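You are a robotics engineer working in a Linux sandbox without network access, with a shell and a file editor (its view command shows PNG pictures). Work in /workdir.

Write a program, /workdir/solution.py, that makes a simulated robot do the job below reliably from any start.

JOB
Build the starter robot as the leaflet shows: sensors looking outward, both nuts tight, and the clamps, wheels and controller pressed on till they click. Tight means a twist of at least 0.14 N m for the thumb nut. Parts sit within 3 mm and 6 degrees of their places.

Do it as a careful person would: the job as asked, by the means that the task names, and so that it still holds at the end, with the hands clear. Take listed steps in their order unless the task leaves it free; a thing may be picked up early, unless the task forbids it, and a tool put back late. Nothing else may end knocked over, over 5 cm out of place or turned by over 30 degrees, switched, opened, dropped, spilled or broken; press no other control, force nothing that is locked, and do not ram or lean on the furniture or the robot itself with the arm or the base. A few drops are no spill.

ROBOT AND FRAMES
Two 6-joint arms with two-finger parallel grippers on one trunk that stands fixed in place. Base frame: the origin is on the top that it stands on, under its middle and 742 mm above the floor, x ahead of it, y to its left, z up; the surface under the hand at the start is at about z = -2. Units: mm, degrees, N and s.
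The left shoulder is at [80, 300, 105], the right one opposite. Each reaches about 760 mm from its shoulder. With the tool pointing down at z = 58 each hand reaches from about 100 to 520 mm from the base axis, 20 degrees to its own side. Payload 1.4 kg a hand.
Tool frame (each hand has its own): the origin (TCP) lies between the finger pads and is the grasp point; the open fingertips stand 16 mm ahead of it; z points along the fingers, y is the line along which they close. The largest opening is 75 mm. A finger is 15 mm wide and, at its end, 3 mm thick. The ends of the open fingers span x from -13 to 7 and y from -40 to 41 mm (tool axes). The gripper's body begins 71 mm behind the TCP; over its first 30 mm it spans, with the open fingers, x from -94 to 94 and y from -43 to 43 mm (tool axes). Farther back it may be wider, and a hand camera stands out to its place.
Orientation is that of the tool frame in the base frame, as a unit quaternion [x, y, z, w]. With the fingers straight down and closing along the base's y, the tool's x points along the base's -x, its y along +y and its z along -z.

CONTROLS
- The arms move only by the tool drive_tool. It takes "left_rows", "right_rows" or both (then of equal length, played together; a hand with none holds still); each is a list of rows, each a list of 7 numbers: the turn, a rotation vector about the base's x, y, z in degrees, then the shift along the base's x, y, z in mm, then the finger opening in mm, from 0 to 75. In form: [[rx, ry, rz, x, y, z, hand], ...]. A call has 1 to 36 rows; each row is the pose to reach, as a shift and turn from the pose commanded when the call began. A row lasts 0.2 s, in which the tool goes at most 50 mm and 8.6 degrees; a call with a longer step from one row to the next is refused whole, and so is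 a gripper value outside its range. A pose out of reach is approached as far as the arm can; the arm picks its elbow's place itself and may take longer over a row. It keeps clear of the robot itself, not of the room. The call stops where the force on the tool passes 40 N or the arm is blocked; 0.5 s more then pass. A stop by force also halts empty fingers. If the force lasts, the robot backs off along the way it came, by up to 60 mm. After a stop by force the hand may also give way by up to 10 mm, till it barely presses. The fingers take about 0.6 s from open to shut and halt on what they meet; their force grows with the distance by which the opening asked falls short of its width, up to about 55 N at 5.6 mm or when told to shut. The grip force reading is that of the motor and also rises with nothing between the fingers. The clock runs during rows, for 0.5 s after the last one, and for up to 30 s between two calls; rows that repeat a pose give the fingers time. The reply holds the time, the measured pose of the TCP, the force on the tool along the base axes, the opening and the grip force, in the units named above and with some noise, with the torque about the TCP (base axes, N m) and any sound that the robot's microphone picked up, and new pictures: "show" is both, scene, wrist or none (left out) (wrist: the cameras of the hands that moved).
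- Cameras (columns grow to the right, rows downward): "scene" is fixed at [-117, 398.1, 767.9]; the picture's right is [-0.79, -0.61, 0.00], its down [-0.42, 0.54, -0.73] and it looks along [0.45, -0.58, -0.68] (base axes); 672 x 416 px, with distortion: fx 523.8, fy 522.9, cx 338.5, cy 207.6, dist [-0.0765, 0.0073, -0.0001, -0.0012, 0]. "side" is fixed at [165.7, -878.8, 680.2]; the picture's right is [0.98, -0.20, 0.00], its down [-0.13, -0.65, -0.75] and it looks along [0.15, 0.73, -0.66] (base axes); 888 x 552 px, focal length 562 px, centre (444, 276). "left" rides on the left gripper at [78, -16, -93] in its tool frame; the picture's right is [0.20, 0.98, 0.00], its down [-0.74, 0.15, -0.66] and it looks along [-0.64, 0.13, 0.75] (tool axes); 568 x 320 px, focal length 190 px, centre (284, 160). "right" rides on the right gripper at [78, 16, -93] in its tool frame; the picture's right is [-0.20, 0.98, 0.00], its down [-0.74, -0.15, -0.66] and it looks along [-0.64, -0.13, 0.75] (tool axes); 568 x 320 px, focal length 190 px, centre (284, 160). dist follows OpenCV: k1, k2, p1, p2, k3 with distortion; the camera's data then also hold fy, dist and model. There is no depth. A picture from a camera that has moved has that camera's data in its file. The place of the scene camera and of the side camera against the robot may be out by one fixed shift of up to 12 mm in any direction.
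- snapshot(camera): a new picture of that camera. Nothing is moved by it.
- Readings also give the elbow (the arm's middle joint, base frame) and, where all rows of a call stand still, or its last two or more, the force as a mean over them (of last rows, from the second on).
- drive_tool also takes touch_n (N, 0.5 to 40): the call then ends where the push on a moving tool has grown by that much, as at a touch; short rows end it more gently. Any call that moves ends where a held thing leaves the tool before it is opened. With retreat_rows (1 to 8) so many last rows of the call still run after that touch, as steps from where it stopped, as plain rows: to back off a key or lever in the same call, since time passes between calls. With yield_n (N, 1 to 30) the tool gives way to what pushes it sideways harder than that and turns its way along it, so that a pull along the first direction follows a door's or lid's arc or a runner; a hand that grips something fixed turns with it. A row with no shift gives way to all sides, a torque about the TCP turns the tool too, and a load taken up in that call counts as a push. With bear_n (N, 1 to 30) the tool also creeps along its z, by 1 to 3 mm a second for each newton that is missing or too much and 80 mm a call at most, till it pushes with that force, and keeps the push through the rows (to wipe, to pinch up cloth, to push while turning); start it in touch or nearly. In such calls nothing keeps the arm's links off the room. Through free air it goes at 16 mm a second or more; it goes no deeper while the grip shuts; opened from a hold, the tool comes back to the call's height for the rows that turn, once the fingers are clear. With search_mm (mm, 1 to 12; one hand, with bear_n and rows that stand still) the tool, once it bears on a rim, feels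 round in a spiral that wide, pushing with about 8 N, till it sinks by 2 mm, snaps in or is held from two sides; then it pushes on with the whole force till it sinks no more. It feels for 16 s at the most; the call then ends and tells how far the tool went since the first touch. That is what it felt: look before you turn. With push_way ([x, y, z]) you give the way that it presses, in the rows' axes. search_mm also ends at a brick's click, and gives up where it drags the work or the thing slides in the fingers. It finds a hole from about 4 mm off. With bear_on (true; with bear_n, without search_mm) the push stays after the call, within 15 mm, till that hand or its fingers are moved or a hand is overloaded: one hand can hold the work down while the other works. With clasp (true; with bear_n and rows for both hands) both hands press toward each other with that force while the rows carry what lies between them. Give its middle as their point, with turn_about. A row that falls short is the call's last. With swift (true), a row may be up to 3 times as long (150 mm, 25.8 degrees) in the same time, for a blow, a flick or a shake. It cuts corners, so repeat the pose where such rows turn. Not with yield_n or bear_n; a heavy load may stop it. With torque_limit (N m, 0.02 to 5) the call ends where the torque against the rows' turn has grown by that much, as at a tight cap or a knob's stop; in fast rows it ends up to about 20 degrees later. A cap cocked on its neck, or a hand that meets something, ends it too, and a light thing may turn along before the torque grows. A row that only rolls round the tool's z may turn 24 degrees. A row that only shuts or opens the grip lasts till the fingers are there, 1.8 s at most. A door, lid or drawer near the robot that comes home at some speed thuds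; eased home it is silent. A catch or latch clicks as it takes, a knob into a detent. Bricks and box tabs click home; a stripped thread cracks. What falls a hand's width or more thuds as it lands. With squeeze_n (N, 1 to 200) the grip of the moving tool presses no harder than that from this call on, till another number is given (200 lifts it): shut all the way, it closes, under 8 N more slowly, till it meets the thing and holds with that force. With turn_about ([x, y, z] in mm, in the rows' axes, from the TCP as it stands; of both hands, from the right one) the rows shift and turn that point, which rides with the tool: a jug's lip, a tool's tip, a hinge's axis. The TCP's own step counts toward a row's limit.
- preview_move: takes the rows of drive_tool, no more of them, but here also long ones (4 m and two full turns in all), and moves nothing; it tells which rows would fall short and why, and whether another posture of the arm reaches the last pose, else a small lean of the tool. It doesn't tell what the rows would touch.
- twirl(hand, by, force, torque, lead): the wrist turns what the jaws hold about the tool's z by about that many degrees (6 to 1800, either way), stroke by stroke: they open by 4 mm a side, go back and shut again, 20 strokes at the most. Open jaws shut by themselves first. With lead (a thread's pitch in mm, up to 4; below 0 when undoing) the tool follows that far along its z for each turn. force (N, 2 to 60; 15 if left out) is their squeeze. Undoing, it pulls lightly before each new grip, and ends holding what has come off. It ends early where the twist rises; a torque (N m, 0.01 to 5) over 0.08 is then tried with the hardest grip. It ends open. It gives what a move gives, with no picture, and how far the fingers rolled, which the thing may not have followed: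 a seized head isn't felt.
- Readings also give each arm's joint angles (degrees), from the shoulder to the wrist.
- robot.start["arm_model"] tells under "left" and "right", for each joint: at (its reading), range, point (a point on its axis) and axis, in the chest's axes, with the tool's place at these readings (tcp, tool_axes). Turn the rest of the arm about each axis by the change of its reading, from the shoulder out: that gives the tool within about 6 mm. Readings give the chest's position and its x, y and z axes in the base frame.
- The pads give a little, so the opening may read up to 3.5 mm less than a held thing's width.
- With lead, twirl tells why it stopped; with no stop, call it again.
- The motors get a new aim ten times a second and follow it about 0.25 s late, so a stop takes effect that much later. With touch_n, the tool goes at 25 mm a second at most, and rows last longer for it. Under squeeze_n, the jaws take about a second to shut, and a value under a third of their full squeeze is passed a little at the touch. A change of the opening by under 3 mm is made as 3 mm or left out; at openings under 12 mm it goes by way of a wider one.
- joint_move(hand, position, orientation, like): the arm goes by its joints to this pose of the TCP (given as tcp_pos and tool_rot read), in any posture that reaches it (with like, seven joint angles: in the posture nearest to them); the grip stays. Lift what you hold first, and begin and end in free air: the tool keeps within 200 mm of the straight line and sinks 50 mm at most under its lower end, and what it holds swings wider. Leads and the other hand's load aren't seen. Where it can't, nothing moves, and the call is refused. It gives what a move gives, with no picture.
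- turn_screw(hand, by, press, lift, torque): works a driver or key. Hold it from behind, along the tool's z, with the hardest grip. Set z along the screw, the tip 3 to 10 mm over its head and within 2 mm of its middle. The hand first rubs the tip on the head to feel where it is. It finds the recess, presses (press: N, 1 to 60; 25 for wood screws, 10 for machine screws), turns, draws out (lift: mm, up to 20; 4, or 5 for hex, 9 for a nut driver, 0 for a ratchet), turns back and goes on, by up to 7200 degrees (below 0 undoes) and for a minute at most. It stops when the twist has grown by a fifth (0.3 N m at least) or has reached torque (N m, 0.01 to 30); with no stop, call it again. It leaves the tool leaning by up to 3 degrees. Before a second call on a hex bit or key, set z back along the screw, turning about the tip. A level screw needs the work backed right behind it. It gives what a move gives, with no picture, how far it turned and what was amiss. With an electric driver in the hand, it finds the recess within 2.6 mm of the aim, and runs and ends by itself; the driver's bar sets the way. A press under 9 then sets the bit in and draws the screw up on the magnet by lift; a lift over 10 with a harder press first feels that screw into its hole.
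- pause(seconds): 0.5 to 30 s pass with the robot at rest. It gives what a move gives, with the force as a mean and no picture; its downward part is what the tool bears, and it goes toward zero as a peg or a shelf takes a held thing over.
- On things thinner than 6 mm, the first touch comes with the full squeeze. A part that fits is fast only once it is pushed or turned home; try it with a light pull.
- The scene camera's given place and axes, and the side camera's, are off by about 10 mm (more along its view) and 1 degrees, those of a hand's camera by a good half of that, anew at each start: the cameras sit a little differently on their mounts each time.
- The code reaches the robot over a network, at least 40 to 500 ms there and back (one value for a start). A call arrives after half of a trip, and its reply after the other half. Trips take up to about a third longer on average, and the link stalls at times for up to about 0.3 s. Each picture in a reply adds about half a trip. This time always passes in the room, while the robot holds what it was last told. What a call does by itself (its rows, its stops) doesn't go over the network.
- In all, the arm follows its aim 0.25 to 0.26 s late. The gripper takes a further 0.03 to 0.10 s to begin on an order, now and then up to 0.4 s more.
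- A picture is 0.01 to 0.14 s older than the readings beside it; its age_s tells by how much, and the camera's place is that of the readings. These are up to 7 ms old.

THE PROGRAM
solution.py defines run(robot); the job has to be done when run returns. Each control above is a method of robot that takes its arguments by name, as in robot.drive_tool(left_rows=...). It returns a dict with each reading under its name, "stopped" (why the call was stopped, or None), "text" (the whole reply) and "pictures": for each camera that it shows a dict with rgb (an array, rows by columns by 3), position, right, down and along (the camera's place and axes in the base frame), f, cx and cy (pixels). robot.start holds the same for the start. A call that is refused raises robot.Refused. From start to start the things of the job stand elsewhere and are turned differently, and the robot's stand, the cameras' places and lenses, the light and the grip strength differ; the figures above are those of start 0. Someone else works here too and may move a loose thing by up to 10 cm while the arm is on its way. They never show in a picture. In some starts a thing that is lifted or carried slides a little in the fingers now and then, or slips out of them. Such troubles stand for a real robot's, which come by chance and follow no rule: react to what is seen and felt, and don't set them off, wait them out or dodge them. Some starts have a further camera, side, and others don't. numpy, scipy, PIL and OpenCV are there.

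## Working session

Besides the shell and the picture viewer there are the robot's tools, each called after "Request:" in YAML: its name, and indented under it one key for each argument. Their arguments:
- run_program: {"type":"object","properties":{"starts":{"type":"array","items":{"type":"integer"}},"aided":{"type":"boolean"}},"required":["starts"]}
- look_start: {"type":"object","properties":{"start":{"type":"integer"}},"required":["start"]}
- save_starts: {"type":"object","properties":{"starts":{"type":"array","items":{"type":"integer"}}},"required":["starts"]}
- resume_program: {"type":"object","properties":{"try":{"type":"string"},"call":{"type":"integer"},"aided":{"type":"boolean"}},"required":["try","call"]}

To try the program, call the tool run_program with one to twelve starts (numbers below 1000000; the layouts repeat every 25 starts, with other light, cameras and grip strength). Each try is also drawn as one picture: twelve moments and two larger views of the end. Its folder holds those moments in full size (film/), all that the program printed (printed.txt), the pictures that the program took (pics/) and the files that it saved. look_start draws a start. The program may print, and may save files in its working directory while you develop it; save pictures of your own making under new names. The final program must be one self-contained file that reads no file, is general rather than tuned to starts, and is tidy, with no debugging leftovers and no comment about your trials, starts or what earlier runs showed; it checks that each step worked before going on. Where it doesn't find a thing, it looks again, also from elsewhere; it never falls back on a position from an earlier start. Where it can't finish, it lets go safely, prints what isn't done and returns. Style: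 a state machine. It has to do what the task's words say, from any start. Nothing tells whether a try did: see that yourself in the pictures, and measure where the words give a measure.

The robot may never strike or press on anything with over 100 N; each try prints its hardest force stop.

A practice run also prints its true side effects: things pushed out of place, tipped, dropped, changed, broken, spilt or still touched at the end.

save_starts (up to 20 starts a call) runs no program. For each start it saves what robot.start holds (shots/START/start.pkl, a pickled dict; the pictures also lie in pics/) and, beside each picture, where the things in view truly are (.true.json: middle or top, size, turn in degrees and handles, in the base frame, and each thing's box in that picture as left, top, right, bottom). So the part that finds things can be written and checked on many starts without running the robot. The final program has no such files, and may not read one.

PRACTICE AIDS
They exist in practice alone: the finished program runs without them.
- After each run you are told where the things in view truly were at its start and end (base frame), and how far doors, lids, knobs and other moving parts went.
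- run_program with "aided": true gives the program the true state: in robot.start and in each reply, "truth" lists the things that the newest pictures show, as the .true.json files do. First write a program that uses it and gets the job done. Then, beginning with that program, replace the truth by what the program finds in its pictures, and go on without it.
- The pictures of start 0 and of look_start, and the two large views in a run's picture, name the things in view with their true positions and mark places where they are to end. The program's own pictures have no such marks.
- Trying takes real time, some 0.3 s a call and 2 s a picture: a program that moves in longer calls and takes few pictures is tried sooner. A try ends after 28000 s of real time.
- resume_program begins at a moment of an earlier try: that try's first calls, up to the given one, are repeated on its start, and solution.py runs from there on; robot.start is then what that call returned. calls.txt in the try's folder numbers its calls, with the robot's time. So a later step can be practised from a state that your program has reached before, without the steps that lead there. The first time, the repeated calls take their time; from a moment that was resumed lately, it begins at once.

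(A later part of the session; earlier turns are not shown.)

Request:
run_program:
  starts: [0,2,4,6,8,13,14,19,20,22,24,37]
  aided: true

```text
start 0: the program ran to its end; ended at 2138 s after 1152 calls; force stops 0; side effects: none; picture: runs/043_start0/film.png
truly, at the start (base frame, mm): robot chassis middle [287.0, -230.0, 23.0], turned -11.0 degrees; square motor middle [230.0, -117.0, 6.0], turned 81.0 degrees; square motor middle [390.0, -251.0, 6.0], turned 130.0 degrees; spacer middle [449.0, -366.0, 10.0], turned -177.0 degrees; spacer middle [372.0, -108.0, 10.0], turned 66.0 degrees; spacer middle [478.0, -399.0, 10.0], turned -19.0 degrees; spacer middle [212.0, -340.0, 10.0], turned -122.0 degrees; deck board middle [394.0, 23.0, 15.0], turned -83.0 degrees; yellow battery middle [284.0, 63.0, 6.0], turned -71.0 degrees; wall sensor middle [439.0, -129.0, 12.0], turned 120.0 degrees; wall sensor middle [439.0, -333.0, 12.0], turned -169.0 degrees; wall sensor middle [533.0, -442.0, 12.0], turned 174.0 degrees; motor clamp middle [414.0, 132.0, 5.0], turned 76.0 degrees; drive wheel middle [144.0, -90.0, 22.0], turned -120.0 degrees; thumb nut middle [339.0, -567.0, 6.0], turned -89.0 degrees; motor clamp middle [298.0, -332.0, 5.0], turned 75.0 degrees
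truly, at the end (base frame, mm): robot chassis middle [246.0, -2.0, 23.0], turned -5.0 degrees; square motor middle [280.0, 23.0, 18.0], turned -5.0 degrees; square motor middle [217.0, 28.0, 18.0], turned -9.0 degrees; spacer middle [272.0, 2.0, 22.0], turned -138.0 degrees; spacer middle [283.0, 43.0, 22.0], turned -6.0 degrees; spacer middle [221.0, 7.0, 22.0], turned 153.0 degrees; spacer middle [217.0, 49.0, 22.0], turned 1.0 degrees; deck board middle [248.0, 25.0, 39.0], turned -4.0 degrees; yellow battery middle [244.0, -19.0, 18.0], turned 176.0 degrees; wall sensor middle [275.0, -49.0, 25.0], turned 39.0 degrees; wall sensor middle [241.0, -56.0, 25.0], turned -4.0 degrees; wall sensor middle [209.0, -43.0, 25.0], turned -51.0 degrees; motor clamp middle [272.0, 23.0, 20.0], turned 176.0 degrees; drive wheel middle [302.0, 21.0, 18.0], turned -86.0 degrees; thumb nut middle [217.0, 49.0, 44.0], turned -61.0 degrees; motor clamp middle [224.0, 28.0, 20.0], turned -7.0 degrees
The starter robot is built.
home 18 of 18 calls 1152

start 2: the program ran to its end; ended at 639 s after 337 calls; force stops 0; side effects: none; picture: runs/043_start2/film.png
truly, at the start (base frame, mm): robot chassis middle [354.0, -81.0, 24.0], turned 135.0 degrees; square motor middle [258.0, -219.0, 7.0], turned 105.0 degrees; square motor middle [446.0, -200.0, 7.0], turned 157.0 degrees; spacer middle [222.0, -251.0, 11.0], turned 82.0 degrees; spacer middle [513.0, -393.0, 11.0], turned -136.0 degrees; spacer middle [76.0, -41.0, 11.0], turned -97.0 degrees; spacer middle [511.0, -122.0, 11.0], turned -2.0 degrees; deck board middle [270.0, 82.0, 16.0], turned -68.0 degrees; yellow battery middle [259.0, 247.0, 6.0], turned 43.0 degrees; wall sensor middle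 [285.0, -291.0, 13.0], turned -39.0 degrees; wall sensor middle [306.0, -156.0, 13.0], turned -25.0 degrees; wall sensor middle [440.0, -419.0, 13.0], turned 127.0 degrees; motor clamp middle [223.0, -76.0, 6.0], turned -34.0 degrees; drive wheel middle [157.0, -105.0, 23.0], turned -41.0 degrees; thumb nut middle [398.0, -381.0, 6.0], turned 60.0 degrees; motor clamp middle [534.0, -352.0, 6.0], turned 93.0 degrees
truly, at the end (base frame, mm): robot chassis middle [279.0, -43.0, 24.0], turned 168.0 degrees; square motor middle [241.0, -63.0, 22.0], turned -12.0 degrees; square motor middle [304.0, -77.0, 19.0], turned 78.0 degrees; spacer middle [222.0, -251.0, 11.0], turned 82.0 degrees; spacer middle [513.0, -393.0, 11.0], turned -136.0 degrees; spacer middle [76.0, -41.0, 11.0], turned -97.0 degrees; spacer middle [511.0, -122.0, 11.0], turned -2.0 degrees; deck board middle [270.0, 82.0, 16.0], turned -68.0 degrees; yellow battery middle [259.0, 247.0, 6.0], turned 43.0 degrees; wall sensor middle [285.0, -291.0, 13.0], turned -39.0 degrees; wall sensor middle [306.0, -156.0, 13.0], turned -25.0 degrees; wall sensor middle [440.0, -419.0, 13.0], turned 127.0 degrees; motor clamp middle [250.0, -65.0, 23.0], turned -12.0 degrees; drive wheel middle [157.0, -105.0, 23.0], turned -41.0 degrees; thumb nut middle [398.0, -381.0, 6.0], turned 60.0 degrees; motor clamp middle [297.0, -75.0, 21.0], turned -12.0 degrees
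Stopped because no hand gets at the clamp. Not done: clamp, wheel, wheel, battery, sensor, sensor, sensor, spacer, spacer, spacer, spacer, deck, nut, nut, controller.
home 3 of 18 calls 337

start 4: the program ran to its end; ended at 175 s after 44 calls; force stops 0; side effects: none; picture: runs/043_start4/film.png
truly, at the start (base frame, mm): robot chassis middle [391.0, 179.0, 20.0], turned -47.0 degrees; square motor middle [424.0, 294.0, 4.0], turned 48.0 degrees; square motor middle [304.0, 81.0, 4.0], turned 35.0 degrees; spacer middle [740.0, 333.0, 8.0], turned -99.0 degrees; spacer middle [389.0, -110.0, 8.0], turned -164.0 degrees; spacer middle [472.0, 336.0, 8.0], turned -10.0 degrees; spacer middle [243.0, 163.0, 8.0], turned 33.0 degrees; deck board middle [548.0, 305.0, 13.0], turned -138.0 degrees; yellow battery middle [496.0, 112.0, 3.0], turned -60.0 degrees; wall sensor middle [68.0, 112.0, 10.0], turned 172.0 degrees; wall sensor middle [283.0, 135.0, 10.0], turned 176.0 degrees; wall sensor middle [437.0, 52.0, 10.0], turned 5.0 degrees; motor clamp middle [325.0, 229.0, 3.0], turned 54.0 degrees; drive wheel middle [366.0, 340.0, 19.0], turned -130.0 degrees; thumb nut middle [143.0, 167.0, 3.0], turned -134.0 degrees; motor clamp middle [290.0, -192.0, 3.0], turned 70.0 degrees
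truly, at the end (base frame, mm): robot chassis middle [391.0, 174.0, 20.0], turned -47.0 degrees; square motor middle [390.0, 216.0, 16.0], turned -151.0 degrees; square motor middle [304.0, 81.0, 4.0], turned 35.0 degrees; spacer middle [740.0, 333.0, 8.0], turned -99.0 degrees; spacer middle [389.0, -110.0, 8.0], turned -164.0 degrees; spacer middle [472.0, 336.0, 8.0], turned -10.0 degrees; spacer middle [243.0, 163.0, 8.0], turned 33.0 degrees; deck board middle [548.0, 305.0, 13.0], turned -138.0 degrees; yellow battery middle [496.0, 112.0, 3.0], turned -60.0 degrees; wall sensor middle [68.0, 112.0, 10.0], turned 172.0 degrees; wall sensor middle [283.0, 135.0, 10.0], turned 176.0 degrees; wall sensor middle [437.0, 52.0, 10.0], turned 5.0 degrees; motor clamp middle [325.0, 229.0, 3.0], turned 54.0 degrees; drive wheel middle [366.0, 340.0, 19.0], turned -130.0 degrees; thumb nut middle [143.0, 167.0, 3.0], turned -134.0 degrees; motor clamp middle [290.0, -192.0, 3.0], turned 70.0 degrees
Stopped because the right arm cannot get out of the way. Not done: motor, clamp, clamp, wheel, wheel, battery, sensor, sensor, sensor, spacer, spacer, spacer, spacer, deck, nut, nut, controller.
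home 1 of 18 calls 44

start 6: the program ran to its end; ended at 1804 s after 964 calls; force stops 0; side effects: none; picture: runs/043_start6/film.png
truly, at the start (base frame, mm): robot chassis middle [356.0, -81.0, 23.0], turned -176.0 degrees; square motor middle [185.0, 126.0, 7.0], turned 89.0 degrees; square motor middle [247.0, -67.0, 7.0], turned 85.0 degrees; spacer middle [246.0, 118.0, 11.0], turned 92.0 degrees; spacer middle [199.0, 45.0, 11.0], turned 84.0 degrees; spacer middle [174.0, -144.0, 11.0], turned -146.0 degrees; spacer middle [288.0, -196.0, 11.0], turned -117.0 degrees; deck board middle [380.0, 259.0, 16.0], turned -69.0 degrees; yellow battery middle [389.0, 391.0, 6.0], turned 124.0 degrees; wall sensor middle [284.0, -347.0, 13.0], turned -100.0 degrees; wall sensor middle [457.0, -126.0, 13.0], turned -122.0 degrees; wall sensor middle [438.0, -255.0, 13.0], turned -1.0 degrees; motor clamp middle [231.0, 165.0, 6.0], turned 33.0 degrees; drive wheel middle [144.0, 217.0, 22.0], turned -123.0 degrees; thumb nut middle [301.0, 73.0, 6.0], turned 111.0 degrees; motor clamp middle [421.0, 17.0, 6.0], turned 18.0 degrees
truly, at the end (base frame, mm): robot chassis middle [363.0, -160.0, 23.0], turned -176.0 degrees; square motor middle [396.0, -185.0, 19.0], turned 90.0 degrees; square motor middle [333.0, -189.0, 19.0], turned -86.0 degrees; spacer middle [246.0, 118.0, 11.0], turned 92.0 degrees; spacer middle [199.0, 45.0, 11.0], turned 84.0 degrees; spacer middle [174.0, -144.0, 11.0], turned -146.0 degrees; spacer middle [288.0, -196.0, 11.0], turned -117.0 degrees; deck board middle [380.0, 259.0, 16.0], turned -69.0 degrees; yellow battery middle [389.0, 391.0, 6.0], turned 124.0 degrees; wall sensor middle [284.0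, -347.0, 13.0], turned -100.0 degrees; wall sensor middle [457.0, -126.0, 13.0], turned -122.0 degrees; wall sensor middle [438.0, -255.0, 13.0], turned -1.0 degrees; motor clamp middle [126.0, -73.0, 8.0], turned 135.0 degrees; drive wheel middle [144.0, 217.0, 22.0], turned -123.0 degrees; thumb nut middle [301.0, 73.0, 6.0], turned 111.0 degrees; drive wheel middle [129.0, -192.0, 22.0], turned -101.0 degrees
Stopped because the clamp does not go in. Not done: clamp, clamp, wheel, wheel, battery, sensor, sensor, sensor, spacer, spacer, spacer, spacer, deck, nut, nut, controller.
home 2 of 18 calls 964

start 8: the program ran to its end; ended at 918 s after 418 calls; force stops 0; side effects: sr wheel is still touched; picture: runs/043_start8/film.png
truly, at the start (base frame, mm): robot chassis middle [294.0, 136.0, 20.0], turned -70.0 degrees; square motor middle [323.0, 251.0, 3.0], turned 122.0 degrees; square motor middle [327.0, 24.0, 3.0], turned 90.0 degrees; spacer middle [433.0, 205.0, 7.0], turned 178.0 degrees; spacer middle [292.0, 44.0, 7.0], turned -46.0 degrees; spacer middle [112.0, 150.0, 7.0], turned 34.0 degrees; spacer middle [231.0, -297.0, 7.0], turned -31.0 degrees; deck board middle [403.0, 392.0, 12.0], turned -81.0 degrees; yellow battery middle [243.0, 293.0, 3.0], turned 134.0 degrees; wall sensor middle [140.0, -64.0, 9.0], turned -148.0 degrees; wall sensor middle [185.0, 40.0, 9.0], turned -169.0 degrees; wall sensor middle [354.0, -236.0, 9.0], turned 10.0 degrees; motor clamp middle [374.0, 497.0, 2.0], turned -141.0 degrees; drive wheel middle [313.0, 367.0, 19.0], turned -89.0 degrees; thumb nut middle [356.0, -43.0, 3.0], turned 20.0 degrees; motor clamp middle [387.0, 238.0, 2.0], turned -178.0 degrees
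truly, at the end (base frame, mm): robot chassis middle [348.0, 118.0, 20.0], turned 6.0 degrees; square motor middle [313.0, 142.0, 15.0], turned -84.0 degrees; square motor middle [376.0, 148.0, 15.0], turned 96.0 degrees; spacer middle [433.0, 205.0, 7.0], turned 178.0 degrees; spacer middle [292.0, 44.0, 7.0], turned -46.0 degrees; spacer middle [112.0, 150.0, 7.0], turned 34.0 degrees; spacer middle [231.0, -297.0, 7.0], turned -31.0 degrees; deck board middle [403.0, 392.0, 12.0], turned -81.0 degrees; yellow battery middle [243.0, 293.0, 3.0], turned 134.0 degrees; wall sensor middle [140.0, -64.0, 9.0], turned -148.0 degrees; wall sensor middle [185.0, 40.0, 9.0], turned -169.0 degrees; wall sensor middle [354.0, -236.0, 9.0], turned 10.0 degrees; motor clamp middle [368.0, 148.0, 17.0], turned -174.0 degrees; drive wheel middle [189.0, 333.0, 90.0], turned 20.0 degrees; thumb nut middle [356.0, -43.0, 3.0], turned 20.0 degrees; motor clamp middle [321.0, 143.0, 17.0], turned -173.0 degrees
Stopped because something lies where the wheel was to be put. Not done: wheel, wheel, battery, sensor, sensor, sensor, spacer, spacer, spacer, spacer, deck, nut, nut, controller.
home 4 of 18 calls 418

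start 13: the program ran to its end; ended at 996 s after 431 calls; force stops 0; side effects: none; picture: runs/043_start13/film.png
truly, at the start (base frame, mm): robot chassis middle [297.0, 388.0, 24.0], turned 126.0 degrees; square motor middle [453.0, 209.0, 7.0], turned 66.0 degrees; square motor middle [262.0, 79.0, 7.0], turned 13.0 degrees; spacer middle [426.0, 327.0, 11.0], turned -12.0 degrees; spacer middle [423.0, 69.0, 11.0], turned 95.0 degrees; spacer middle [350.0, 8.0, 11.0], turned 22.0 degrees; spacer middle [244.0, 23.0, 11.0], turned -137.0 degrees; deck board middle [635.0, 242.0, 16.0], turned -133.0 degrees; yellow battery middle [514.0, 274.0, 7.0], turned 147.0 degrees; wall sensor middle [199.0, 212.0, 13.0], turned 173.0 degrees; wall sensor middle [382.0, 113.0, 13.0], turned 75.0 degrees; wall sensor middle [297.0, 43.0, 13.0], turned -118.0 degrees; motor clamp middle [257.0, 158.0, 6.0], turned -30.0 degrees; drive wheel middle [470.0, 136.0, 23.0], turned -153.0 degrees; thumb nut middle [137.0, 166.0, 7.0], turned 113.0 degrees; motor clamp middle [343.0, 229.0, 6.0], turned -15.0 degrees
truly, at the end (base frame, mm): robot chassis middle [293.0, 392.0, 24.0], turned 130.0 degrees; square motor middle [252.0, 399.0, 19.0], turned 48.0 degrees; square motor middle [292.0, 350.0, 19.0], turned 76.0 degrees; spacer middle [426.0, 327.0, 11.0], turned -12.0 degrees; spacer middle [423.0, 69.0, 11.0], turned 95.0 degrees; spacer middle [350.0, 8.0, 11.0], turned 22.0 degrees; spacer middle [244.0, 23.0, 11.0], turned -137.0 degrees; deck board middle [635.0, 242.0, 16.0], turned -133.0 degrees; yellow battery middle [306.0, 404.0, 21.0], turned 130.0 degrees; wall sensor middle [348.0, 395.0, 27.0], turned 85.0 degrees;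 wall sensor middle [334.0, 427.0, 27.0], turned 129.0 degrees; wall sensor middle [453.0, 476.0, 6.0], turned -170.0 degrees; motor clamp middle [287.0, 356.0, 21.0], turned 131.0 degrees; drive wheel middle [307.0, 333.0, 19.0], turned -140.0 degrees; thumb nut middle [137.0, 166.0, 7.0], turned 113.0 degrees; motor clamp middle [256.0, 393.0, 21.0], turned -52.0 degrees
Stopped because no hand can take the sensor. Not done: sensor, spacer, spacer, spacer, spacer, deck, nut, nut, controller.
home 9 of 18 calls 431

start 14: the program ran to its end; ended at 1550 s after 658 calls; force stops 0; side effects: none; picture: runs/043_start14/film.png
truly, at the start (base frame, mm): robot chassis middle [435.0, -100.0, 23.0], turned 160.0 degrees; square motor middle [170.0, -178.0, 6.0], turned 159.0 degrees; square motor middle [234.0, -246.0, 6.0], turned 171.0 degrees; spacer middle [323.0, -42.0, 10.0], turned 74.0 degrees; spacer middle [337.0, 53.0, 10.0], turned 84.0 degrees; spacer middle [313.0, -120.0, 10.0], turned -51.0 degrees; spacer middle [688.0, -196.0, 10.0], turned -159.0 degrees; deck board middle [230.0, 33.0, 15.0], turned -35.0 degrees; yellow battery middle [187.0, -106.0, 6.0], turned -116.0 degrees; wall sensor middle [530.0, -303.0, 12.0], turned -62.0 degrees; wall sensor middle [383.0, -242.0, 12.0], turned -131.0 degrees; wall sensor middle [725.0, -73.0, 12.0], turned -45.0 degrees; motor clamp middle [413.0, 37.0, 5.0], turned -96.0 degrees; drive wheel middle [138.0, -12.0, 22.0], turned -69.0 degrees; thumb nut middle [325.0, -250.0, 6.0], turned -108.0 degrees; motor clamp middle [282.0, -339.0, 5.0], turned -52.0 degrees
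truly, at the end (base frame, mm): robot chassis middle [482.0, -108.0, 23.0], turned -178.0 degrees; square motor middle [451.0, -137.0, 18.0], turned -123.0 degrees; square motor middle [514.0, -135.0, 18.0], turned 107.0 degrees; spacer middle [323.0, -42.0, 10.0], turned 74.0 degrees; spacer middle [337.0, 53.0, 10.0], turned 84.0 degrees; spacer middle [313.0, -120.0, 10.0], turned -51.0 degrees; spacer middle [688.0, -196.0, 10.0], turned -159.0 degrees; deck board middle [230.0, 33.0, 15.0], turned -35.0 degrees; yellow battery middle [481.0, -90.0, 19.0], turned -178.0 degrees; wall sensor middle [479.0, -54.0, 25.0], turned -177.0 degrees; wall sensor middle [446.0, -66.0, 24.0], turned -133.0 degrees; wall sensor middle [725.0, -73.0, 12.0], turned -45.0 degrees; motor clamp middle [507.0, -135.0, 20.0], turned -178.0 degrees; drive wheel middle [429.0, -138.0, 18.0], turned 96.0 degrees; thumb nut middle [325.0, -250.0, 6.0], turned -108.0 degrees; motor clamp middle [459.0, -137.0, 20.0], turned 2.0 degrees
Stopped because no hand can take the sensor. Not done: sensor, spacer, spacer, spacer, spacer, deck, nut, nut, controller.
home 9 of 18 calls 658

start 19: the program ran to its end; ended at 2393 s after 1271 calls; force stops 0; side effects: none; picture: runs/043_start19/film.png
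truly, at the start (base frame, mm): robot chassis middle [309.0, 26.0, 17.0], turned 1.0 degrees; square motor middle [175.0, 63.0, 1.0], turned 77.0 degrees; square motor middle [391.0, -88.0, 1.0], turned 118.0 degrees; spacer middle [398.0, 91.0, 5.0], turned 81.0 degrees; spacer middle [471.0, -2.0, 5.0], turned 92.0 degrees; spacer middle [385.0, 289.0, 5.0], turned -94.0 degrees; spacer middle [237.0, 131.0, 5.0], turned 45.0 degrees; deck board middle [475.0, 257.0, 10.0], turned -101.0 degrees; yellow battery middle [335.0, 340.0, 0.0], turned -101.0 degrees; wall sensor middle [443.0, -148.0, 7.0], turned -36.0 degrees; wall sensor middle [509.0, -208.0, 7.0], turned 47.0 degrees; wall sensor middle [288.0, -267.0, 7.0], turned -152.0 degrees; motor clamp middle [386.0, 199.0, 0.0], turned -54.0 degrees; drive wheel middle [313.0, 220.0, 16.0], turned -73.0 degrees; thumb nut middle [405.0, 22.0, 0.0], turned 34.0 degrees; motor clamp middle [484.0, 155.0, 0.0], turned 35.0 degrees
truly, at the end (base frame, mm): robot chassis middle [321.0, 24.0, 17.0], turned -4.0 degrees; square motor middle [291.0, 54.0, 13.0], turned 171.0 degrees; square motor middle [355.0, 49.0, 13.0], turned 123.0 degrees; spacer middle [348.0, 28.0, 17.0], turned 18.0 degrees; spacer middle [292.0, 74.0, 17.0], turned 148.0 degrees; spacer middle [358.0, 70.0, 17.0], turned 64.0 degrees; spacer middle [296.0, 32.0, 17.0], turned 83.0 degrees; deck board middle [323.0, 52.0, 34.0], turned -4.0 degrees; yellow battery middle [320.0, 6.0, 12.0], turned 176.0 degrees; wall sensor middle [285.0, -18.0, 19.0], turned -48.0 degrees; wall sensor middle [318.0, -31.0, 19.0], turned -4.0 degrees; wall sensor middle [352.0, -22.0, 19.0], turned 42.0 degrees; motor clamp middle [299.0, 53.0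, 14.0], turned -5.0 degrees; drive wheel middle [377.0, 48.0, 13.0], turned -93.0 degrees; thumb nut middle [357.0, 70.0, 38.0], turned -4.0 degrees; motor clamp middle [347.0, 50.0, 14.0], turned -4.0 degrees
The starter robot is built.
home 18 of 18 calls 1271

start 20: the program ran to its end; ended at 673 s after 271 calls; force stops 0; side effects: none; picture: runs/043_start20/film.png
truly, at the start (base frame, mm): robot chassis middle [371.0, 119.0, 18.0], turned -165.0 degrees; square motor middle [345.0, 272.0, 1.0], turned 45.0 degrees; square motor middle [196.0, 148.0, 1.0], turned 64.0 degrees; spacer middle [265.0, 222.0, 5.0], turned 76.0 degrees; spacer middle [269.0, 164.0, 5.0], turned 132.0 degrees; spacer middle [515.0, 346.0, 5.0], turned 145.0 degrees; spacer middle [238.0, -186.0, 5.0], turned -143.0 degrees; deck board middle [510.0, 189.0, 10.0], turned -130.0 degrees; yellow battery middle [630.0, 265.0, 1.0], turned -7.0 degrees; wall sensor middle [141.0, -45.0, 7.0], turned -29.0 degrees; wall sensor middle [176.0, -182.0, 7.0], turned 145.0 degrees; wall sensor middle [267.0, 53.0, 7.0], turned -135.0 degrees; motor clamp middle [501.0, 56.0, 0.0], turned -158.0 degrees; drive wheel middle [451.0, 251.0, 17.0], turned -165.0 degrees; thumb nut middle [410.0, -23.0, 1.0], turned 161.0 degrees; motor clamp middle [330.0, -72.0, 0.0], turned 18.0 degrees
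truly, at the end (base frame, mm): robot chassis middle [375.0, 117.0, 18.0], turned -166.0 degrees; square motor middle [412.0, 98.0, 14.0], turned 82.0 degrees; square motor middle [351.0, 83.0, 16.0], turned -27.0 degrees; spacer middle [265.0, 222.0, 5.0], turned 76.0 degrees; spacer middle [269.0, 164.0, 5.0], turned 132.0 degrees; spacer middle [515.0, 346.0, 5.0], turned 145.0 degrees; spacer middle [238.0, -186.0, 5.0], turned -143.0 degrees; deck board middle [510.0, 189.0, 10.0], turned -130.0 degrees; yellow battery middle [630.0, 265.0, 1.0], turned -7.0 degrees; wall sensor middle [141.0, -45.0, 7.0], turned -29.0 degrees; wall sensor middle [176.0, -182.0, 7.0], turned 145.0 degrees; wall sensor middle [267.0, 53.0, 7.0], turned -135.0 degrees; motor clamp middle [296.0, 83.0, 3.0], turned -132.0 degrees; drive wheel middle [451.0, 251.0, 17.0], turned -165.0 degrees; thumb nut middle [410.0, -23.0, 1.0], turned 161.0 degrees; motor clamp middle [324.0, -40.0, 3.0], turned 47.0 degrees
Stopped because the clamp is not where it was. Not done: clamp, clamp, wheel, wheel, battery, sensor, sensor, sensor, spacer, spacer, spacer, spacer, deck, nut, nut, controller.
home 2 of 18 calls 271

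start 22: the program ran to its end; ended at 2291 s after 1030 calls; force stops 0; side effects: none; picture: runs/043_start22/film.png
truly, at the start (base frame, mm): robot chassis middle [255.0, 271.0, 17.0], turned 90.0 degrees; square motor middle [217.0, -48.0, 1.0], turned 121.0 degrees; square motor middle [318.0, -99.0, 1.0], turned 77.0 degrees; spacer middle [248.0, -152.0, 5.0], turned -12.0 degrees; spacer middle [474.0, -219.0, 5.0], turned 20.0 degrees; spacer middle [315.0, 35.0, 5.0], turned 100.0 degrees; spacer middle [337.0, -157.0, 5.0], turned -161.0 degrees; deck board middle [415.0, 228.0, 10.0], turned -100.0 degrees; yellow battery middle [482.0, 50.0, 0.0], turned 45.0 degrees; wall sensor middle [184.0, -216.0, 7.0], turned -52.0 degrees; wall sensor middle [444.0, -101.0, 7.0], turned -142.0 degrees; wall sensor middle [496.0, -177.0, 7.0], turned -34.0 degrees; motor clamp middle [320.0, 179.0, 0.0], turned 79.0 degrees; drive wheel middle [172.0, 126.0, 17.0], turned -109.0 degrees; thumb nut middle [425.0, 6.0, 0.0], turned -64.0 degrees; motor clamp middle [313.0, 108.0, 0.0], turned -30.0 degrees
truly, at the end (base frame, mm): robot chassis middle [331.0, 27.0, 17.0], turned 140.0 degrees; square motor middle [290.0, 27.0, 13.0], turned 144.0 degrees; square motor middle [338.0, -14.0, 13.0], turned 144.0 degrees; spacer middle [274.0, 12.0, 17.0], turned -111.0 degrees; spacer middle [307.0, 39.0, 17.0], turned -20.0 degrees; spacer middle [347.0, 5.0, 17.0], turned -78.0 degrees; spacer middle [325.0, -31.0, 17.0], turned -92.0 degrees; deck board middle [314.0, 6.0, 34.0], turned 140.0 degrees; yellow battery middle [343.0, 41.0, 13.0], turned -41.0 degrees; wall sensor middle [385.0, 39.0, 19.0], turned 95.0 degrees;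 wall sensor middle [367.0, 69.0, 19.0], turned 140.0 degrees; wall sensor middle [334.0, 82.0, 19.0], turned -175.0 degrees; drive wheel middle [354.0, -29.0, 13.0], turned -131.0 degrees; thumb nut middle [325.0, -31.0, 39.0], turned -41.0 degrees; motor clamp middle [295.0, 22.0, 14.0], turned -41.0 degrees; drive wheel middle [273.0, 41.0, 13.0], turned 49.0 degrees
Stopped because joint_move was refused: it found no way there; nothing moved. Not done: nut, controller.
home 16 of 18 calls 1030

start 24: the program ran to its end; ended at 273 s after 86 calls; force stops 0; side effects: none; picture: runs/043_start24/film.png
truly, at the start (base frame, mm): robot chassis middle [421.0, -188.0, 17.0], turned -3.0 degrees; square motor middle [521.0, -76.0, 0.0], turned 22.0 degrees; square motor middle [324.0, 6.0, 0.0], turned -7.0 degrees; spacer middle [486.0, 46.0, 4.0], turned -83.0 degrees; spacer middle [380.0, -14.0, 4.0], turned -160.0 degrees; spacer middle [436.0, -15.0, 4.0], turned -101.0 degrees; spacer middle [287.0, 140.0, 4.0], turned -40.0 degrees; deck board middle [665.0, -222.0, 9.0], turned 144.0 degrees; yellow battery middle [718.0, -43.0, 0.0], turned -55.0 degrees; wall sensor middle [137.0, -14.0, 6.0], turned -85.0 degrees; wall sensor middle [436.0, -54.0, 6.0], turned 133.0 degrees; wall sensor middle [322.0, -129.0, 6.0], turned -149.0 degrees; motor clamp middle [752.0, -304.0, -1.0], turned -142.0 degrees; drive wheel middle [648.0, 9.0, 16.0], turned 163.0 degrees; thumb nut middle [584.0, -113.0, 0.0], turned 42.0 degrees; motor clamp middle [274.0, -175.0, -1.0], turned 112.0 degrees
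truly, at the end (base frame, mm): robot chassis middle [433.0, -187.0, 17.0], turned -4.0 degrees; square motor middle [466.0, -162.0, 12.0], turned 83.0 degrees; square motor middle [403.0, -158.0, 12.0], turned 87.0 degrees; spacer middle [486.0, 46.0, 4.0], turned -83.0 degrees; spacer middle [380.0, -14.0, 4.0], turned -160.0 degrees; spacer middle [436.0, -15.0, 4.0], turned -101.0 degrees; spacer middle [287.0, 140.0, 4.0], turned -40.0 degrees; deck board middle [665.0, -222.0, 9.0], turned 144.0 degrees; yellow battery middle [718.0, -43.0, 0.0], turned -55.0 degrees; wall sensor middle [137.0, -14.0, 6.0], turned -85.0 degrees; wall sensor middle [436.0, -54.0, 6.0], turned 133.0 degrees; wall sensor middle [322.0, -129.0, 6.0], turned -149.0 degrees; motor clamp middle [752.0, -304.0, -1.0], turned -142.0 degrees; drive wheel middle [648.0, 9.0, 16.0], turned 163.0 degrees; thumb nut middle [584.0, -113.0, 0.0], turned 42.0 degrees; motor clamp middle [183.0, -145.0, -1.0], turned 119.0 degrees
Stopped because no hand can take the clamp. Not done: clamp, clamp, wheel, wheel, battery, sensor, sensor, sensor, spacer, spacer, spacer, spacer, deck, nut, nut, controller.
home 2 of 18 calls 86

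start 37: the program ran to its end; ended at 2353 s after 1036 calls; force stops 4, the hardest at 48 N; side effects: none; picture: runs/043_start37/film.png
truly, at the start (base frame, mm): robot chassis middle [416.0, -103.0, 20.0], turned -145.0 degrees; square motor middle [202.0, -193.0, 4.0], turned 120.0 degrees; square motor middle [276.0, -290.0, 4.0], turned -180.0 degrees; spacer middle [425.0, -230.0, 8.0], turned -172.0 degrees; spacer middle [312.0, -57.0, 8.0], turned 64.0 degrees; spacer middle [339.0, -253.0, 8.0], turned 11.0 degrees; spacer middle [563.0, -214.0, 8.0], turned 27.0 degrees; deck board middle [216.0, 78.0, 13.0], turned -34.0 degrees; yellow battery middle [111.0, 66.0, 3.0], turned 88.0 degrees; wall sensor middle [360.0, -180.0, 10.0], turned -128.0 degrees; wall sensor middle [641.0, -402.0, 10.0], turned 146.0 degrees; wall sensor middle [546.0, -345.0, 10.0], turned -158.0 degrees; motor clamp middle [280.0, -161.0, 3.0], turned -110.0 degrees; drive wheel middle [213.0, -48.0, 19.0], turned -66.0 degrees; thumb nut middle [760.0, -283.0, 3.0], turned 38.0 degrees; motor clamp middle [449.0, -407.0, 3.0], turned -165.0 degrees
truly, at the end (base frame, mm): robot chassis middle [405.0, -52.0, 20.0], turned -168.0 degrees; square motor middle [380.0, -86.0, 16.0], turned -124.0 degrees; square motor middle [442.0, -73.0, 16.0], turned 167.0 degrees; spacer middle [383.0, -107.0, 19.0], turned -150.0 degrees; spacer middle [381.0, -65.0, 19.0], turned -169.0 degrees; spacer middle [448.0, -93.0, 19.0], turned -62.0 degrees; spacer middle [432.0, -53.0, 19.0], turned 16.0 degrees; deck board middle [411.0, -80.0, 36.0], turned -168.0 degrees; yellow battery middle [169.0, 327.0, 3.0], turned -21.0 degrees; wall sensor middle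 [363.0, -16.0, 22.0], turned -122.0 degrees; wall sensor middle [429.0, -2.0, 22.0], turned 148.0 degrees; wall sensor middle [393.0, 1.0, 22.0], turned -167.0 degrees; motor clamp middle [434.0, -74.0, 17.0], turned 11.0 degrees; drive wheel middle [358.0, -90.0, 16.0], turned -78.0 degrees; thumb nut middle [706.0, -271.0, 3.0], turned 112.0 degrees; motor clamp middle [388.0, -84.0, 17.0], turned 11.0 degrees
Stopped because no hand can take the nut. Not done: nut, controller.
home 16 of 18 calls 1036
```

```bash
cd /workdir; ls runs/043_start0/film | tail -4; for s in 0 19 2 4 13 14 22 24 37 20 8; do echo "== $s"; grep -E "TROUBLE|dragged| slide" runs/043_start$s/dbg.txt | sed 's/, [0-9]*)/)/g; s/TROUBLE //; s/[()'"'"']//g' | uniq -c -f1 | cut -c4-150; done
```

```text
08_1183s.png
09_1458s.png
10_1791s.png
11_2138s.png
== 0
   1 649 Troublethe deck does not go in [deliver, fit]
   1 674 Lostthe chassis is not where it was [deliver, fit, line_up, watch]
   1 741 Awkwardthe two hands have no room at the nut [fasten, screw_down]
   1 741 slide right [  0.   0.   0.   0. 150.   0.] 61 4 10
   1 755 Awkwardthe two hands have no room at the nut [fasten, screw_down]
   1 757 slide left [  0.   0.  15. -45.  75.   0.] 4 0 2
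== 19
   1 545 Troublethe spacer does not go in [deliver, fit]
== 2
   3 265 Troublethe clamp is not fast [fasten]
   1 297 Awkwardno hand gets at the clamp [take_out, stance_at]
   1 297 slide right [  0.   0.  30. -30.  15.   0.] 3 0 2
   1 308 Awkwardno hand gets at the clamp [take_out, stance_at]
   1 310 slide right [  0.   0.  30. -30.  30.   0.] 0 1 5
   1 320 Awkwardno hand gets at the clamp [take_out, stance_at]
   1 320 slide left [  0.   0. -30.   0.   0.   0.] 1 0 10
   5 334 Awkwardno hand gets at the clamp [take_out, stance_at]
== 4
  15 18 Troublethe right arm cannot get out of the way [take, pick, straddle, travel]
== 13
   1 348 Lostthe sensor is not where it was [deliver, set_down, watch]
   1 373 Unhandyno hand can take the sensor [choose, plan]
   1 385  dragged [22.  0.  0.] [ 18.2  -0.3 -11.1]
   1 386 Lostthe sensor is not where it was [draw_near, drag, watch]
   1 389 Unhandyno hand can take the sensor [choose, plan]
   1 401  dragged [22.  0.  0.] [ 16.7  -1.  -11. ]
   1 402 Unhandyno hand can take the sensor [choose, plan]
   1 403 Lostthe sensor is not where it was [draw_near, drag, straddle, watch]
   1 404 Unhandyno hand can take the sensor [choose, plan]
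   1 416  dragged [22.  0.  0.] [10.   1.1 -0.4]
   1 417 Unhandyno hand can take the sensor [choose, plan]
   1 427  dragged [22.  0.  0.] [12.4 -1.  -1.1]
   5 428 Unhandyno hand can take the sensor [choose, plan]
== 14
   1 270 Troublethe wheel faces the other way [take, pick, straddle, watch]
   1 412 Troublethe wheel does not go in [deliver, fit]
   1 514 Awkwardsomething is in the way of the wheel [deliver, fit, line_up]
   1 516 slide left [  0.   0.  15. -15. -15.   0.] 7 7 21
   1 519 Lostthe chassis is not where it was [shift_chassis, slide, straddle, watch]
   1 534 Troublethe wheel faces the other way [take, pick, straddle, watch]
   1 657 Unhandyno hand can take the sensor [choose, plan]
   1 657 Troublethe sensor is out of reach [draw_near, plan_drag]
   1 657 Unhandyno hand can take the sensor [choose, plan]
   1 657 Troublethe sensor is out of reach [draw_near, plan_drag]
   1 657 Unhandyno hand can take the sensor [choose, plan]
   1 657 Troublethe sensor is out of reach [draw_near, plan_drag]
   1 657 Unhandyno hand can take the sensor [choose, plan]
   1 657 Troublethe sensor is out of reach [draw_near, plan_drag]
   1 657 Unhandyno hand can take the sensor [choose, plan]
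   1 657 Troublethe sensor is out of reach [draw_near, plan_drag]
   3 657 Unhandyno hand can take the sensor [choose, plan]
== 22
   1 240 Troublethe clamp does not go in [deliver, fit]
   1 318 Troublethe wheel faces the other way [take, pick, straddle, watch]
   1 638 Lostthe chassis is not where it was [deliver, fit, watch]
   1 708 Troubledrive_tool was refused: row 1 steps farther than a row can; nothing moved [take, pick, straddle, travel]
   1 776 Awkwardthe two hands have no room at the nut [fasten, screw_down]
   1 776 slide left [   0.    0.   45.  135. -150.    0.] 46 4 12
   3 787 Troublethe left arm cannot get out of the way [fasten, screw_down, straddle, travel]
   1 787 Awkwardthe two hands have no room at the nut [fasten, screw_down]
   1 787 slide left [  0.   0.   0.   0. -45.  -0.] 4 2 4
   1 988 Lostthe chassis is not where it was [deliver, fit, watch]
   1 1001 Lostthe chassis is not where it was [fasten, screw_down, straddle, watch]
   1 1018 Troublethe left arm did not arrive [fasten, screw_down, straddle, travel]
   5 1019 Troublejoint_move was refused: it found no way there; nothing moved [recover, lift_hands, move, send]
== 24
   1 83 Lostthe clamp is not where it was [take, pick, straddle, watch]
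   1 85 Unhandyno hand can take the clamp [choose, plan]
   1 85 Troublethe clamp is out of reach [draw_near, plan_drag]
   1 85 Unhandyno hand can take the clamp [choose, plan]
   1 85 Troublethe clamp is out of reach [draw_near, plan_drag]
   1 85 Unhandyno hand can take the clamp [choose, plan]
   1 85 Troublethe clamp is out of reach [draw_near, plan_drag]
   1 85 Unhandyno hand can take the clamp [choose, plan]
   1 85 Troublethe clamp is out of reach [draw_near, plan_drag]
   1 85 Unhandyno hand can take the clamp [choose, plan]
   1 85 Troublethe clamp is out of reach [draw_near, plan_drag]
   2 85 Unhandyno hand can take the clamp [choose, plan]
== 37
   1 61 Lostthe chassis is not where it was [deliver, fit, watch]
   1 241 Awkwardno hand gets at the place of the wheel [choose, plan]
   1 243 slide right [  0.   0. -30.   0.  15.   0.] 7 1 6
   1 297 Troublethe left arm cannot get out of the way [take, pick, straddle, travel]
   1 690 Lostthe deck is not where it was [take, pick, straddle, watch]
   1 753 Troublethe left arm has no free way [fasten, screw_down, straddle, travel]
   1 756 Lostthe chassis is not where it was [fasten, screw_down, straddle, watch]
   1 940 Unhandyno hand can take the nut [choose, plan]
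   1 953  dragged [-42.   0.   0.] [-42.9  -2.5 -15.2]
   1 954 Unhandyno hand can take the nut [choose, plan]
   1 966  dragged [-40.6 -10.9   0. ] [-47.4  -4.  -18.6]
   1 967 Lostthe nut is not where it was [draw_near, drag, watch]
   1 980 Unhandyno hand can take the nut [choose, plan]
   1 991  dragged [-40.6 -10.9   0. ] [-39.9  -5.  -14.5]
   1 992 Unhandyno hand can take the nut [choose, plan]
   1 1004  dragged [-42.   0.   0.] [-42.2  -2.6 -17.7]
   1 1005 Lostthe nut is not where it was [draw_near, drag, watch]
   1 1024 Unhandyno hand can take the nut [choose, plan]
   1 1032 Troublesomething keeps the fingers from the nut [draw_near, drag, straddle]
   5 1034 Unhandyno hand can take the nut [choose, plan]
== 20
   7 116 Lostthe clamp is not where it was [take, pick]
   1 268 Lostthe clamp is not where it was [take, pick, straddle, watch]
== 8
   1 318 Awkwardsomething is in the way of the wheel [deliver, fit, line_up]
   1 320 slide right [ 0.  0. 75. 30.  0.  0.] 19 0 15
   1 341 Awkwardsomething is in the way of the wheel [deliver, fit, line_up]
   1 343 slide right [  0.   0.   0.  30. -30.   0.] 0 0 3
   2 360 Troublesomething lies where the wheel was to be put [deliver, set_down]
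   1 374 Troublesomething lies where the wheel was to be put [put_aside, set_down]
   1 381 Troublesomething lies where the wheel was to be put [deliver, set_down]
   1 388 Troublesomething lies where the wheel was to be put [put_aside, set_down]
   1 395 Troublesomething lies where the wheel was to be put [deliver, set_down]
   1 402 Troublesomething lies where the wheel was to be put [put_aside, set_down]
   1 410 Troublesomething lies where the wheel was to be put [deliver, set_down]
```

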